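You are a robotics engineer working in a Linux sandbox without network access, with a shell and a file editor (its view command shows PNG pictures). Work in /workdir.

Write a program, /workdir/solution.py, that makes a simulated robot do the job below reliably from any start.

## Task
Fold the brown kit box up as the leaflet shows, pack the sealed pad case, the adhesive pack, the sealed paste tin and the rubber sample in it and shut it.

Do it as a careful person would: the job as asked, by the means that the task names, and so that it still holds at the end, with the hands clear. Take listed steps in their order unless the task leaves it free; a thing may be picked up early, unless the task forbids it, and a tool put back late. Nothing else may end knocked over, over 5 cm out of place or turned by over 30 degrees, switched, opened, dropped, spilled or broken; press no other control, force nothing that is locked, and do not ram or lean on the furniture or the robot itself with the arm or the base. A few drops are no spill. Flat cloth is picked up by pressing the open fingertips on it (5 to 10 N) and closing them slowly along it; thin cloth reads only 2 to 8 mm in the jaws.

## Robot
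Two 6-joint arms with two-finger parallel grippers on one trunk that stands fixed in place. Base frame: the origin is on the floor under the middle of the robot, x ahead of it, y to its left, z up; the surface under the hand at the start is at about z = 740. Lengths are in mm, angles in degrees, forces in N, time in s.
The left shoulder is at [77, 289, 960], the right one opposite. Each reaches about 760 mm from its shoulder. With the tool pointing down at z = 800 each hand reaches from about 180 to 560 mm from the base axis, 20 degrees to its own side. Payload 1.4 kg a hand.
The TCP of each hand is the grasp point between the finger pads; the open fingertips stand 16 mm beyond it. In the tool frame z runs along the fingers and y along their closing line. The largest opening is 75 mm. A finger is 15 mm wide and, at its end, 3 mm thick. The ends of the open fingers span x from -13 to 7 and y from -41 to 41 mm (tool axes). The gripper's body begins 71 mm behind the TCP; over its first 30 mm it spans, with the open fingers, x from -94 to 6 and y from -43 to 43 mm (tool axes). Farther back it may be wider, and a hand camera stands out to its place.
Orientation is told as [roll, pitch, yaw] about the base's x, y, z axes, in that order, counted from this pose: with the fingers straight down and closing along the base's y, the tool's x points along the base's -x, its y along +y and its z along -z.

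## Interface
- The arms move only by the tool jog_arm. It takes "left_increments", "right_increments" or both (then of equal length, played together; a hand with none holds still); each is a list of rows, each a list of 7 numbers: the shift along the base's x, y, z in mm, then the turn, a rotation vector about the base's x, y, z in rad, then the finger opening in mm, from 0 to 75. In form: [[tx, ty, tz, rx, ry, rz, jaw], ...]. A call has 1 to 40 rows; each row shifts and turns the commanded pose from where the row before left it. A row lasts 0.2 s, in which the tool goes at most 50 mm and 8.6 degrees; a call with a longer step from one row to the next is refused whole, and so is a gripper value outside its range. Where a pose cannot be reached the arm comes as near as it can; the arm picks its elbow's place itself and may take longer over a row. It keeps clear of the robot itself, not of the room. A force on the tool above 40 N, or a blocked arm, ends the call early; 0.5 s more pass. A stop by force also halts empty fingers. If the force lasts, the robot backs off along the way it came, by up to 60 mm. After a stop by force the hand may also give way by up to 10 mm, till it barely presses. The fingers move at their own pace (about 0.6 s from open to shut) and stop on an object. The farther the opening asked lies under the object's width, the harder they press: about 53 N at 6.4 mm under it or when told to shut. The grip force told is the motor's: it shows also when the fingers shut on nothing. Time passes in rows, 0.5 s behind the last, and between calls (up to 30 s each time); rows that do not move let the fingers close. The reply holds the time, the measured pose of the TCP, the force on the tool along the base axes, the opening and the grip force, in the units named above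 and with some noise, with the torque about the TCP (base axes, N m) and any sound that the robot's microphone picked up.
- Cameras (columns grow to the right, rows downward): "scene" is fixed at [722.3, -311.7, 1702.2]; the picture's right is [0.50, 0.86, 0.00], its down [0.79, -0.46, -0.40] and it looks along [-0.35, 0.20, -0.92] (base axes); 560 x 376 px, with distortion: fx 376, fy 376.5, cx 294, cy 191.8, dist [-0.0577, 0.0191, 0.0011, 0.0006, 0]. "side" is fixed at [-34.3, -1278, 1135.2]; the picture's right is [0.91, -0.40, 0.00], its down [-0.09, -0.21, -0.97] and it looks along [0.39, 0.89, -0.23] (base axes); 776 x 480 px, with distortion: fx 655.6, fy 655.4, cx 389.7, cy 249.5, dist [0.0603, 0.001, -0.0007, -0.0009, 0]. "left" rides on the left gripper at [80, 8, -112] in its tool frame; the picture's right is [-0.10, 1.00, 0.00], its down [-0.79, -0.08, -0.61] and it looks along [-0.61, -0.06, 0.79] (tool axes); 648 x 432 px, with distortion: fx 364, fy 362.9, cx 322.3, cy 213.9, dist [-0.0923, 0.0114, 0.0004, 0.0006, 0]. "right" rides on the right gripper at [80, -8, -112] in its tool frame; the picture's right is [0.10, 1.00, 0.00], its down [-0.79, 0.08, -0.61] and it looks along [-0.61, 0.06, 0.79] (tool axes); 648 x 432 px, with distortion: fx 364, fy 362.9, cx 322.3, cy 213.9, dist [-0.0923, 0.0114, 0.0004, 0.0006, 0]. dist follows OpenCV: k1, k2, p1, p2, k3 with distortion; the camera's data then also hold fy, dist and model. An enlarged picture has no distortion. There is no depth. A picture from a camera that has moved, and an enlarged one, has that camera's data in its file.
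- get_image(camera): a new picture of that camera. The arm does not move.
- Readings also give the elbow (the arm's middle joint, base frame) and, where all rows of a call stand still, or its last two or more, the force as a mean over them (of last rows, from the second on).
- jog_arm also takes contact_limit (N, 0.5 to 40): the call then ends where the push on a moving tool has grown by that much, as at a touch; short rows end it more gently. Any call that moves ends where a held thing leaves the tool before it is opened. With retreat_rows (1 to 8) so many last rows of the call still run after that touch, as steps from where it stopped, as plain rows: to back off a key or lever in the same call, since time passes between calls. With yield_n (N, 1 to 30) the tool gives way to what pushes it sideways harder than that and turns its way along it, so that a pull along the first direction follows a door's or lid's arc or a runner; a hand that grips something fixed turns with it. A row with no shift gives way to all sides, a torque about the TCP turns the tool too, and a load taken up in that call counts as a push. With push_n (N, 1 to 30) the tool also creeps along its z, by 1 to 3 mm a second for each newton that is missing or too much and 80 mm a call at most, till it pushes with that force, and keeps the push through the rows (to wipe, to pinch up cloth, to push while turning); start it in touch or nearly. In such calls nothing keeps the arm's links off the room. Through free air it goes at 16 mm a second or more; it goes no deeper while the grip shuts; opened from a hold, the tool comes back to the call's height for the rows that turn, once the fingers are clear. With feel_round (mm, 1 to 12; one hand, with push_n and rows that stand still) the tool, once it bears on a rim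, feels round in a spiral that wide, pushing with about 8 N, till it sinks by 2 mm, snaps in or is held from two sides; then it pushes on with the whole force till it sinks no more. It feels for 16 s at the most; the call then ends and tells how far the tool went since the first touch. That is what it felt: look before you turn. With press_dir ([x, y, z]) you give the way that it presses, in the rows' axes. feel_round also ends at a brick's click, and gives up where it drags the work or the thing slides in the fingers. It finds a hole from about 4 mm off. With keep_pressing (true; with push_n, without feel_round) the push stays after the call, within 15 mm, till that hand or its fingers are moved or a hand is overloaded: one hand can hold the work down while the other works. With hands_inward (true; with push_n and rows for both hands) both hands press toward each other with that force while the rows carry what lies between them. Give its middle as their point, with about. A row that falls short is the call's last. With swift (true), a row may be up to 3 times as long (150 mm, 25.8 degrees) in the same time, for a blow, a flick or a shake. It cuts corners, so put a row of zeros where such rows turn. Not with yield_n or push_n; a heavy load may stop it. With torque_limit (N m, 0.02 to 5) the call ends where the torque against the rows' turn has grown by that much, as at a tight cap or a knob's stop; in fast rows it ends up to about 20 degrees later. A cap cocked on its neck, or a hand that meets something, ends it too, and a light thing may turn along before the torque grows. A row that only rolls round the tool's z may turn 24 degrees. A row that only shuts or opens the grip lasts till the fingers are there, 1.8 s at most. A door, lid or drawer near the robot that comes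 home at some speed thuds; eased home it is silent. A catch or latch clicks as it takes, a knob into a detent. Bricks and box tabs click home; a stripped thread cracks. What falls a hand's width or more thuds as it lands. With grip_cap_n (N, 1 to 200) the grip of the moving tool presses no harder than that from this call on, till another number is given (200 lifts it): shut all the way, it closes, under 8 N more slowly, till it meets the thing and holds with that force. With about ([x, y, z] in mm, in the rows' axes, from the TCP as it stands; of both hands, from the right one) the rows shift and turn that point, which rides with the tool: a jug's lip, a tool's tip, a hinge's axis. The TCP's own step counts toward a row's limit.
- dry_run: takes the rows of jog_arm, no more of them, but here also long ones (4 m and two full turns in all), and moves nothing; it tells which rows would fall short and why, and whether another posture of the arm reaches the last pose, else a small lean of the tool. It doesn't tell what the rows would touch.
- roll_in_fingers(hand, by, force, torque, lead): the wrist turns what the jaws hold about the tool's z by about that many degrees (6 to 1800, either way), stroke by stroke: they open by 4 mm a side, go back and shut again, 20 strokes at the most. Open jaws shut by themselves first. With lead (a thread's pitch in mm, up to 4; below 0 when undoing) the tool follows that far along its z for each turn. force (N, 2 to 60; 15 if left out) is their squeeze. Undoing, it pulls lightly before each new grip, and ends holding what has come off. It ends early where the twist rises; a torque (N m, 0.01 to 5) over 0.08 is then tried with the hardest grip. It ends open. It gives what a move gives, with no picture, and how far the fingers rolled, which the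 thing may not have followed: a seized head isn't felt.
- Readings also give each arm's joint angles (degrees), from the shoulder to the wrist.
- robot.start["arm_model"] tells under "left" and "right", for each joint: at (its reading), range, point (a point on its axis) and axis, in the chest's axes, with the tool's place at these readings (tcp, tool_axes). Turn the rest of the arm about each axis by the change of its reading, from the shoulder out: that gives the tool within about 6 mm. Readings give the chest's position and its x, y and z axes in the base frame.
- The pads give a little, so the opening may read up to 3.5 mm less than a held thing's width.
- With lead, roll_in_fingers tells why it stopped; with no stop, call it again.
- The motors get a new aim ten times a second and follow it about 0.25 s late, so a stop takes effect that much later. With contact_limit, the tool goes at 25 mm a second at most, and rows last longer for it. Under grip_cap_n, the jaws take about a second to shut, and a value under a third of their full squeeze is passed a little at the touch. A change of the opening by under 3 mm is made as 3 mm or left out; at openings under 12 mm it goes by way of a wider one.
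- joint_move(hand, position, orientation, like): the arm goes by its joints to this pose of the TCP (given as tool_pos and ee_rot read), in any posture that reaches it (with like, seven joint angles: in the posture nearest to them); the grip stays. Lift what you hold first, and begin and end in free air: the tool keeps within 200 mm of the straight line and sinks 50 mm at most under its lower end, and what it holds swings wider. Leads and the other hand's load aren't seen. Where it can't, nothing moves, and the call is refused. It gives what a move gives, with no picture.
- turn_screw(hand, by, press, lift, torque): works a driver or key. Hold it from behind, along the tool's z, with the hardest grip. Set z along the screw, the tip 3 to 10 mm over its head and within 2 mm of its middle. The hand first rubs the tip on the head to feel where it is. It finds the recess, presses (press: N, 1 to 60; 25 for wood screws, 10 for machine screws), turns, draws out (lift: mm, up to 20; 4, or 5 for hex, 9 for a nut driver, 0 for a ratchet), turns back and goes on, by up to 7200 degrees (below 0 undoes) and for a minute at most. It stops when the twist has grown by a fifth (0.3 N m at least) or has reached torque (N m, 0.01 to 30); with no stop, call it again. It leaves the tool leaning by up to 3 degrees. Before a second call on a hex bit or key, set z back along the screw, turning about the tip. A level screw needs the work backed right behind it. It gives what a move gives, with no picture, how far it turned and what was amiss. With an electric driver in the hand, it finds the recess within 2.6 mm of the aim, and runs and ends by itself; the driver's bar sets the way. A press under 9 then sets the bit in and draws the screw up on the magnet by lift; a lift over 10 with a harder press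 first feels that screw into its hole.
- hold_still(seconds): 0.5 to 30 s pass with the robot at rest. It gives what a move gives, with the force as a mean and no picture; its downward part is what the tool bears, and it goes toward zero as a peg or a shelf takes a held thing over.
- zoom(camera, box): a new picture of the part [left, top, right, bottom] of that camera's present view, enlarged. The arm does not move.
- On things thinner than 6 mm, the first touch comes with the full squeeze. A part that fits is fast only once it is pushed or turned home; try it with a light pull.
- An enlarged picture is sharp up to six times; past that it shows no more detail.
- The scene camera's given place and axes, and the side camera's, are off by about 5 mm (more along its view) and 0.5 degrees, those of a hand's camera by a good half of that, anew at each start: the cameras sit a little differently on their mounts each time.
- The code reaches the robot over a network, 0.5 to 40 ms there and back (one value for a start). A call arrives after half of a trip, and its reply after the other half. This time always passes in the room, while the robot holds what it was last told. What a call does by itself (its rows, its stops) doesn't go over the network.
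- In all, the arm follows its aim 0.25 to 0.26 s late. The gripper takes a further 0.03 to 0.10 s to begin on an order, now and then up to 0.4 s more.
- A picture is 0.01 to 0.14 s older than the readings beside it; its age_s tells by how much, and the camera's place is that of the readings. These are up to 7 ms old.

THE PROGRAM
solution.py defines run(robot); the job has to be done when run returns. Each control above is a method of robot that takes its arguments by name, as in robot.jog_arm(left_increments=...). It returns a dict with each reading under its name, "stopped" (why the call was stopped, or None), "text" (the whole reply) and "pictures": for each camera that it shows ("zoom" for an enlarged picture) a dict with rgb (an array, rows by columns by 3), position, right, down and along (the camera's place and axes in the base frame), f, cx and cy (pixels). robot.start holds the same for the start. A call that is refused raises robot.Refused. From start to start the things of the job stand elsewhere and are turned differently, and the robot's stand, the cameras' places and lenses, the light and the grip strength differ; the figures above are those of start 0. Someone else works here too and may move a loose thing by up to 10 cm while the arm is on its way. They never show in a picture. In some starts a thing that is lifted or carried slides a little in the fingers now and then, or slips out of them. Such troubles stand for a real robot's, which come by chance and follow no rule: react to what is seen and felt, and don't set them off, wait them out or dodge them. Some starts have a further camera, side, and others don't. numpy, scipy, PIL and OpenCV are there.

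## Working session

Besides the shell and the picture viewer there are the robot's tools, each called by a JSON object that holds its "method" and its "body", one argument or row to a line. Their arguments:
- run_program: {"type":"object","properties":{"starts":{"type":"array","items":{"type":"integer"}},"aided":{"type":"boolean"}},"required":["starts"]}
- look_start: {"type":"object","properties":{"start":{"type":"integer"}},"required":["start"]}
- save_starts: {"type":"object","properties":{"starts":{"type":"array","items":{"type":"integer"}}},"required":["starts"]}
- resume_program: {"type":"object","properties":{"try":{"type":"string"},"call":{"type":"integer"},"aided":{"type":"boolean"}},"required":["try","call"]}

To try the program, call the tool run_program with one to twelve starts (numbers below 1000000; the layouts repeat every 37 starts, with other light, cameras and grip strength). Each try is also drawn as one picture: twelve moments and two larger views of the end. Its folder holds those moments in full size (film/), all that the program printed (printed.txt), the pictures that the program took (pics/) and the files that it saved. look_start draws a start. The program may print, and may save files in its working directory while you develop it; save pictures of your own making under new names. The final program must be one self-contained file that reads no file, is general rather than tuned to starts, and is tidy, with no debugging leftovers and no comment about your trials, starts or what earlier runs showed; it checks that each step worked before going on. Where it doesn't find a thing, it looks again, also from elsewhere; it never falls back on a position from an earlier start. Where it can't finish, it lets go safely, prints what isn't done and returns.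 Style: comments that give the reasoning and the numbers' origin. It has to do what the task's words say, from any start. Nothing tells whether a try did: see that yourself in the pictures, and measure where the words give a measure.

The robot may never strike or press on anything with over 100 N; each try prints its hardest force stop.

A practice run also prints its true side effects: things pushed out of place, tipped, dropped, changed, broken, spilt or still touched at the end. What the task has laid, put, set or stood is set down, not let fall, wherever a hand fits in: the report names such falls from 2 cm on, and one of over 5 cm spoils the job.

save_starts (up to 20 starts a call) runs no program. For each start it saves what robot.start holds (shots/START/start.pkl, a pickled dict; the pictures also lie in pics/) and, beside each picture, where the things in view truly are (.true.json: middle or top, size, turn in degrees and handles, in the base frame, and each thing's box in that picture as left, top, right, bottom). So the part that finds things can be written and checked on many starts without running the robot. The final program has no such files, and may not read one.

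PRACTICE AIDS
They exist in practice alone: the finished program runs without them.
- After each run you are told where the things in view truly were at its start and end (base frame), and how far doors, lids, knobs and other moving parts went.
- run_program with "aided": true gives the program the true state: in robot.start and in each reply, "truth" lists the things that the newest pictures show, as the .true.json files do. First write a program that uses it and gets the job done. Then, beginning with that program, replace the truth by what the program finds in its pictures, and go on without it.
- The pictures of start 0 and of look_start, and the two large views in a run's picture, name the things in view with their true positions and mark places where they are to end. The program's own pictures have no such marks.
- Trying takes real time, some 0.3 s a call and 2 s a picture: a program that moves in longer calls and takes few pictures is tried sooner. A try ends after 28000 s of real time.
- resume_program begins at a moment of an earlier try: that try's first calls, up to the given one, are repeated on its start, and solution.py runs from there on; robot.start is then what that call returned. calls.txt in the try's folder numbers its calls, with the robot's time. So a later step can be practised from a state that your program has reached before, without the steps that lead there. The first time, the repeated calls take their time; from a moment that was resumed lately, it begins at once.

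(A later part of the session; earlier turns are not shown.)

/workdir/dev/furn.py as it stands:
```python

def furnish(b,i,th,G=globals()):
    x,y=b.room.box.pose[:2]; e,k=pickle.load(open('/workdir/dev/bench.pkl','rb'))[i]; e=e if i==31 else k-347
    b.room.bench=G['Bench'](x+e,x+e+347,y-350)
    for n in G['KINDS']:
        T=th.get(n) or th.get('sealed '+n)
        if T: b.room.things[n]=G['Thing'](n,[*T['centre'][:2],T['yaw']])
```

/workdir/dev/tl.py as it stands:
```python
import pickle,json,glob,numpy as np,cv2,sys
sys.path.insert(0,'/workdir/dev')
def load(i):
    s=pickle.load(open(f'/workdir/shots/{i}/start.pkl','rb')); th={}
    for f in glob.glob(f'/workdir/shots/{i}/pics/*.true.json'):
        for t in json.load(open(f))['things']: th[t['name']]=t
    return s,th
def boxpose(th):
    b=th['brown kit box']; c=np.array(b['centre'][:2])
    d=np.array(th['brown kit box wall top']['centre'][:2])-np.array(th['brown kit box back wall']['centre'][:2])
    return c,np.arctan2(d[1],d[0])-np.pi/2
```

```bash
cd /workdir; cat src/4a_see.py; cat dev/dry.py
```

```text
# ---------------------------------------------------------------- seeing the box

# A hand camera's place (from the tip) and axes in the tool frame, from the task's figures.
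MOUNT = {'left': (np.array([80, 8, -128.]), turn(np.degrees([-.4964, -.5474, 1.6015]))),
         'right': (np.array([80, -8, -128.]), turn(np.degrees([-.5333, -.4837, 1.4155])))}
CARD_TAN = .42    # card is this much redder than the grey bench, as log(R/B), under any colour cast


class Picture:
    """A picture without its distortion. `links` are the arm's angles if the camera rides on one."""

    def __init__(self, camera, data):
        self.camera, self.links = camera, None
        self.position = np.array(data['position'], float)
        self.axes = Rotation.from_matrix(np.stack([data['right'], data['down'], data['along']], 1)).as_matrix()
        self.f, self.centre = .94 * data['f'], np.array([data['cx'], data['cy']])
        lens, ideal = (np.array([[fx, 0, data['cx']], [0, fy, data['cy']], [0, 0, 1.]])
                       for fx, fy in ((data['f'], data.get('fy', data['f'])), (self.f, self.f)))
        height, width = data['rgb'].shape[:2]
        x, y = cv2.initUndistortRectifyMap(lens, np.array(data.get('dist', [0.] * 5), float), None, ideal,
                                           (width, height), cv2.CV_32FC1)
        rgb = cv2.remap(data['rgb'].astype(np.float32), x, y, cv2.INTER_LINEAR, borderMode=cv2.BORDER_REPLICATE)
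        self.logs = np.log(cv2.GaussianBlur(rgb, (0, 0), .8) + 12)
        self.tan, self.light = self.logs[..., 0] - self.logs[..., 2], self.logs.mean(-1)
        self.free = ((x > 1) & (y > 1) & (x < width - 2) & (y < height - 2)).astype(np.float32)

    def pixels(self, points, eye, axes):
        seen = (points - eye) @ axes
        return (self.f * seen[..., :2] / np.maximum(seen[..., 2:], 1) + self.centre).clip(-9e3, 9e3).astype(np.float32)

    def hide(self, balls, radii, eye, axes):
        """Blanks out what these balls cover."""
        depth = (balls - eye) @ axes[:, 2]
        for pixel, radius, z, reach in zip(self.pixels(balls, eye, axes), radii, depth, norm(balls - eye)):
            if z > radius + 12 and reach < 1.7 * z:
                cv2.circle(self.free, tuple(int(c) for c in pixel), int(self.f * radius * reach / z ** 2), 0, -1)


def sample(image, pixels):
    return cv2.remap(image, pixels[..., 0], pixels[..., 1], cv2.INTER_LINEAR)


def make_marks():
    """Points every 6 mm along the panels' outlines: their panel, place and outward normal when flat."""
    marks = []
    for index, panel in enumerate(PANELS.values()):
        for a, b in zip(panel.outline, np.roll(panel.outline, -1, 0)):
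            count = int(norm(b - a) / 6)
            normal = np.array([b[1] - a[1], a[0] - b[0]]) / norm(b - a)
            marks += [(index, *(a + (b - a) * (i + .5) / count), 0, *normal, 0) for i in range(count)]
    marks = np.array(marks)
    return marks[:, 0].astype(int), marks[:, 1:4], marks[:, 4:]


def carries(hinge, name):
    return name is not None and (name == hinge or carries(hinge, PANELS[name].parent))


MARK_PANEL, MARK_PLACE, MARK_NORMAL = make_marks()
CARRIES = np.array([[carries(hinge, name) for hinge in HINGES] for name in PANELS])
Edges = namedtuple('Edges', 'panel point across wide outline slope')


def visible_edges(box, eye):
    """The card's edges as seen from `eye`. `across` leads off the panel in the picture. An `outline` edge
    has the bench behind it, a `wide` one more than a slit of it; the others have more card behind them.
    `slope` is the shift along `across` for a shift or turn of the camera and a turn of each crease."""
    R, t = (np.array(part) for part in zip(*box.frames().values()))
    k, flat_eye = MARK_PANEL, np.einsum('pi,pij->pj', eye - t, R)
    upper = (flat_eye[k, 2] > CARD / 2) != (dot(flat_eye[k] - MARK_PLACE, MARK_NORMAL) > 0)
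    flat = MARK_PLACE + CARD * upper[:, None] * UP
    across = cross(cross(UP, MARK_NORMAL), flat - flat_eye[k])
    across *= (np.sign(dot(across, 4 * MARK_NORMAL + (upper[:, None] - .5) * CARD * UP)) / norm(across))[:, None]
    ray, across = np.einsum('nij,nj->ni', R[k], flat - flat_eye[k]), np.einsum('nij,nj->ni', R[k], across)

    # How far behind the edge the line of sight meets each other panel: at the edge and 2.5 and 7 mm beside it.
    rays = ray + np.array([0, 2.5, 7])[:, None, None] * across
    behind = np.full((len(R), 3, len(k)), np.inf)
    for j, (normal, offset) in enumerate(BOUNDS.values()):
        way = rays @ R[j]
        reach = (CARD / 2 - flat_eye[j, 2]) / (way[..., 2] + 1e-9)
        met = ((flat_eye[j, :2] + reach[..., None] * way[..., :2]) @ normal.T < offset).all(-1) & (reach > 0) & (k != j)
        behind[j] = np.where(met, (reach - 1) * norm(ray), np.inf)
    at, near, far = behind.min(0)
    angled = np.abs(dot(R[k, :, 2], R[behind[:, 1].argmin(0), :, 2])) < cos(30)
    keep = (at > -4) & (near > -6) & ((near > 12) | angled)

    k, ray, across = k[keep], ray[keep], across[keep]
    parents = [list(PANELS).index(PANELS[name].parent) for name in HINGES]
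    pivots = np.array([R[j] @ PANELS[name].pivot + t[j] for j, name in zip(parents, HINGES)])
    axes = np.array([R[j] @ PANELS[name].axis for j, name in zip(parents, HINGES)])
    folding = (cross(eye + ray, across) @ axes.T - across @ cross(axes, pivots).T) * CARRIES[k]
    slope = np.c_[-across, np.radians(-cross(ray, across)), np.radians(folding)]
    return Edges(k, eye + ray, across, np.isinf(np.minimum(near, far))[keep], np.isinf(near)[keep], slope)


def edge_noise(pixel_mm, wide, outline):
    """Where card lies behind card, either side of the 3 mm cut face may be taken for the edge."""
    return .5 * pixel_mm + np.where(wide, .4, np.where(outline, .9, 1.5))


Fit = namedtuple('Fit', 'score change information share found sought')
GOOD_FIT = .6    # the share of the outline that has to be found


def fit_edges(picture, eye, axes, angles, spread, change):
    """Moves the camera (relative to the box) and the creases until the model's edges lie on the picture's.
    `spread` is the covariance of that change. The search across each edge narrows step by step."""
    prior, steps, search = np.linalg.inv(spread), np.linspace(-1, 1, 33), spread
    for shrink in .6 * .3 ** np.arange(6):
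        here, turned = eye + change[:3], turn(change[3:6]) @ axes
        edges = visible_edges(Box([0, 0, 0], dict(zip(HINGES, angles + change[6:]))), here)
        pixel_mm = (edges.point - here) @ turned[:, 2] / picture.f
        doubt = np.sqrt(dot(edges.slope @ search, edges.slope))
        reach = np.minimum(2 * doubt + 2 + 1.5 * pixel_mm, 45)
        use = (sample(picture.free, picture.pixels(edges.point[None], here, turned))[0] > .99) & (pixel_mm > .05)
        use &= edges.wide | (reach < np.where(edges.outline, 4, 14))
        if use.sum() < 15:
            return Fit(-np.inf, change, 0 * prior, 0., *np.zeros((2, len(PANELS))))
        panel, point, across, wide, outline, slope = (part[use] for part in edges)
        pixel_mm, doubt, reach = pixel_mm[use], doubt[use], reach[use]
        offsets, half = reach[:, None] * steps, np.maximum(1.5 * pixel_mm, reach / 16)[:, None]
        on, off = (picture.pixels(point[:, None] + (offsets + s * half)[..., None] * across[:, None], here, turned)
                   for s in (-1, 1))
        # Card against the bench shows in the colour, card against card only in the brightness.
        strength = np.where(outline[:, None], (sample(picture.tan, on) - sample(picture.tan, off)) / .3,
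                            np.abs(sample(picture.light, on) - sample(picture.light, off)) / .14)
        strength *= np.minimum(sample(picture.free, on), sample(picture.free, off)) > .99
        best = (np.sqrt(strength.clip(0)) * (1 - .25 * steps ** 2)).argmax(1)
        rows = np.arange(len(best))
        offset, clear = offsets[rows, best], strength[rows, best] > .3
        noise = edge_noise(pixel_mm, wide, outline)
        move = np.zeros(len(change))
        for scale in (.7, .4, .25, .15):
            miss = (offset - slope @ move) / np.maximum(1.5 * noise, scale * doubt)
            weight = clear / (1 + miss ** 2) ** 2 / (noise ** 2 + (.1 * doubt) ** 2) / 6    # neighbours err alike
            information = slope.T @ (slope * weight[:, None])
            move = np.linalg.solve(information + prior, slope.T @ (weight * offset) - prior @ change)
        change = change + move
        search = np.linalg.inv(information + prior) + .3 * shrink * spread
    found = clear & (np.abs(offset - slope @ move) < 1.8 * noise)
    score = ((found - .5) * np.where(wide, 1, .5)).sum() - change @ prior @ change / 2
    counts = (np.bincount(panel, which, len(PANELS)) for which in (found, np.ones(len(panel))))
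    return Fit(score, change, information, found[wide].sum() / max(wide.sum(), 20), *counts)


class Belief:
    """One Kalman filter for both arms' calibration, the scene camera's, the box's place and its creases."""

    PART = {'left': np.arange(18), 'right': np.arange(18, 36), 'scene': np.arange(36, 42),
            'pose': np.arange(42, 45), 'angles': np.arange(45, 45 + len(HINGES))}
    NOISE = np.r_[np.full(3, .7), np.full(3, .12), np.full(len(HINGES), .2)]    # what no calibration explains

    def __init__(self):
        spread = np.r_[CAL_SPREAD, CAL_SPREAD, 6, 6, 6, .5, .5, .5, np.zeros(3 + len(HINGES))]
        self.x, self.P = np.zeros(len(spread)), np.diag(spread ** 2)
        self.x[self.PART['pose']] = 420, -160, 0    # only the middle of the first search
        self.random = np.random.default_rng(0)

    def box(self):
        return Box(self.x[self.PART['pose']], dict(zip(HINGES, self.x[self.PART['angles']])))

    def doubt(self, name):
        return np.sqrt(np.diag(self.P)[self.PART['angles']][HINGES.index(name)])

    def loosen(self, part, spread):
        self.P[self.PART[part], self.PART[part]] += np.square(spread)

    def moved(self, mm, pose=None):
        """The box was handled, and may lie that far from where it was or from `pose`."""
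        self.loosen('pose', [mm, mm, mm / 3])
        if pose is not None:
            self.x[self.PART['pose']] = pose

    def folded(self, name, angle, spread):
        i = self.PART['angles'][HINGES.index(name)]
        self.P[i], self.P[:, i] = 0, 0
        self.x[i], self.P[i, i] = angle, spread ** 2

    def camera(self, picture, x=None):
        cal = (self.x if x is None else x)[self.PART[picture.camera]]
        if picture.links is None:
            return picture.position + cal[:3], turn(cal[3:]) @ picture.axes
        p, R = true_pose(picture.camera, picture.links, cal)
        place, axes = MOUNT[picture.camera]
        return p + R @ (place + cal[6:9]), R @ turn(cal[9:12]) @ axes

    def update(self, picture, tries=6):
        """Fits the box in a picture from several first guesses. A poor fit changes nothing."""
        def relative(x):
            (eye, axes), box = self.camera(picture, x), Box(x[self.PART['pose']])
            return box.local(eye) + TABLE * UP, box.axes.T @ axes

        eye, axes = relative(self.x)

        def change_for(x):
            p, R = relative(x)
            return np.r_[p - eye, turn_of(R @ axes.T), (x - self.x)[self.PART['angles']]]

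        def linear(x):
            H, at = np.zeros((len(self.NOISE), len(x))), change_for(x)
            H[6:, self.PART['angles']] = np.eye(len(HINGES))
            for i in np.r_[self.PART[picture.camera], self.PART['pose']]:
                H[:, i] = (change_for(x + .01 * np.eye(len(x))[i]) - at) / .01
            spread = H @ self.P @ H.T + np.diag(self.NOISE ** 2)
            return at, H, spread, self.P @ H.T @ np.linalg.inv(spread)

        if picture.links is not None:
            self.loosen(picture.camera, .025 * CAL_SPREAD)    # the errors change with the posture
        at, H, spread, gain = linear(self.x)
        draws = self.random.multivariate_normal(at, spread, 4 * tries) * 1.2
        fits = []
        for draw in np.r_[[at], np.stack([draws, -draws], 1).reshape(-1, len(at))]:
            fits.append(fit_edges(picture, eye, axes, self.x[self.PART['angles']], spread, draw))
            fit = max(fits, key=lambda one: one.score)
            if len(fits) >= tries and fit.share > .75:
                break
        if fit.share < GOOD_FIT:
            return fit
        x = self.x + gain @ fit.change
        at, H, spread, gain = linear(x)
        self.x = self.x + gain @ (fit.change - at + H @ (x - self.x))
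        self.P = self.P - gain @ (spread - np.linalg.inv(np.linalg.inv(spread) + fit.information)) @ gain.T
        self.P = (self.P + self.P.T) / 2
        return fit

    def doubt_after(self, hand, key):
        """How unsure (mm and degrees) the box's place and creases would still be after a look from there."""
        eye, axes = key.p + key.R @ MOUNT[hand][0], key.R @ MOUNT[hand][1]
        edges = visible_edges(self.box(), eye)
        x, y, z = ((edges.point - eye) @ axes).T
        x, y = np.abs(x) / np.maximum(z, 1), y / np.maximum(z, 1)
        # The open fingers fill the lower part of the picture, but for a strip between them.
        free = (x < .85) & (y > -.55) & ((y < -.17 + .7 * np.maximum(x - .35, 0)) | ((x < .17) & (y < .2)))
        if (free & edges.wide).sum() < 35:
            return np.inf
        weight = free * np.where(edges.wide, 1, .3) / edge_noise(z / 340, edges.wide, edges.outline) ** 2 / 6
        place, _, yaw = np.diag(self.P)[self.PART['pose']]
        prior = np.r_[place + 4, place + 4, 4, .1, .1, yaw + .1, np.diag(self.P)[self.PART['angles']] + .04]
        after = np.diag(np.linalg.inv(np.diag(1 / prior) + edges.slope.T @ (edges.slope * weight[:, None])))
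        return np.sqrt(after[:2].sum() / 2 + after[6:].sum())

    def search(self, pictures, reach, swing):
        """Tries the box everywhere within `reach` mm and `swing` degrees: card is wanted just inside its
        outline and none just outside."""
        box, views = self.box(), []
        for picture in pictures:
            eye, axes = self.camera(picture)
            edges = visible_edges(box, eye)
            point, across = edges.point[edges.wide][::4], edges.across[edges.wide][::4]
            points = box.local(np.concatenate([point - 14 * across, point - 35 * across, point + 14 * across]))
            bright = (picture.light > np.log(80)) & (picture.free > 0)
            grey = np.percentile(picture.tan[bright], 25) if bright.any() else 0.
            card = np.abs(picture.tan - grey - CARD_TAN) < .2
            evidence = cv2.GaussianBlur((2. * card - 1).astype(np.float32) * picture.free, (0, 0), picture.f / 90)
            views.append((picture, eye, axes, evidence, points, np.repeat([.5, .5, -1], len(point))))
        pose = box.pose
        for mm, degrees, count in ((reach, swing, 29), (24, 6, 9)):
            line = np.linspace(-mm, mm, count)
            places = np.array([(pose[0] + x, pose[1] + y, TABLE) for x in line for y in line])
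            yaws = pose[2] + np.linspace(-degrees, degrees, count)
            scores = np.array([sum(sample(evidence, picture.pixels(places[:, None] + points @ turn(yaw * UP).T, eye, axes))
                                   @ signs for picture, eye, axes, evidence, points, signs in views) for yaw in yaws])
            i, j = np.unravel_index(scores.argmax(), scores.shape)
            pose = np.array([*places[j, :2], yaws[i]])
        self.moved(14, pose)
# runs solution.py against a purely kinematic stand-in, to catch errors before a real try:  dry.py [layout]
import runpy,numpy as np,sys
G=runpy.run_path('/workdir/solution.py')['run'].__globals__
exec(open('/workdir/dev/tl.py').read())
exec(open('/workdir/dev/furn.py').read())
class Fake:
    Refused=Exception
    def __init__(s): s.start={}; s.b=None; s.t=0
    def rep(s):
        d={'stopped':None,'time_s':s.t}
        for h,a in s.b.arms.items():
            p,R=G['fk'](h,a.goal)[:2]; d[h+'_tool_pos']=p-R@G['TIP']; d[h+'_ee_rot']=G['Rotation'].from_matrix(R@G['DOWN'].T).as_euler('xyz',degrees=True); d[h+'_finger_gap']=a.jaw or 2.2; d[h+'_grip_force']=0
            d[h+'_contact_force']=[0,0,0]
        return d
    def jog_arm(s,**k): s.t+=.5+.2*max(len(v) for n,v in k.items() if 'incr' in n); return s.rep()
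    def hold_still(s,seconds): s.t+=seconds; return s.rep()
    def get_image(s,**k): return {}
def look(b,cam,*a):
    b.belief.P*=1e-6; b.believe(); return G['Fit'](0,0,0,1.,np.full(15,20),np.full(15,20))
rt=G['Rig'].travel
def travel(s,h,key,*a,**k):
    try: rt(s,h,key,*a,**k)
    except Exception: print({k:round(v) for k,v in s.room.why.items() if v<10}); raise
rig0=G['rig']
def rig(r):
    if G['CK']: b=rig0(r)
    else:
        s,th=load(LAYOUT); c,y=boxpose(th); r.start=s; b=G['Rig'](G['Counted'](r,0)); b.belief.moved(0,[*c,G['wrap'](np.degrees(y))]); b.believe(); furnish(b,LAYOUT,th,G); f.b=b
        for h in G['HANDS']: b.travel(h,G['PARK'][h])
    f.b=b; return b
G.update(rig=rig,hinges=lambda b,now=False:dict(b.room.box.angles),ck=lambda b,n:None,zoom_at=lambda *a:None,dump=lambda:None); G['Rig'].look=look; G['Rig'].travel=travel
lw=G['Lift'].work
def work(s,b): lw(s,b); b.belief.folded(s.name,15,3)
G['Lift'].work=work
for LAYOUT in map(int,sys.argv[1:] or [16]):
    f=Fake(); G['run'](f)
```

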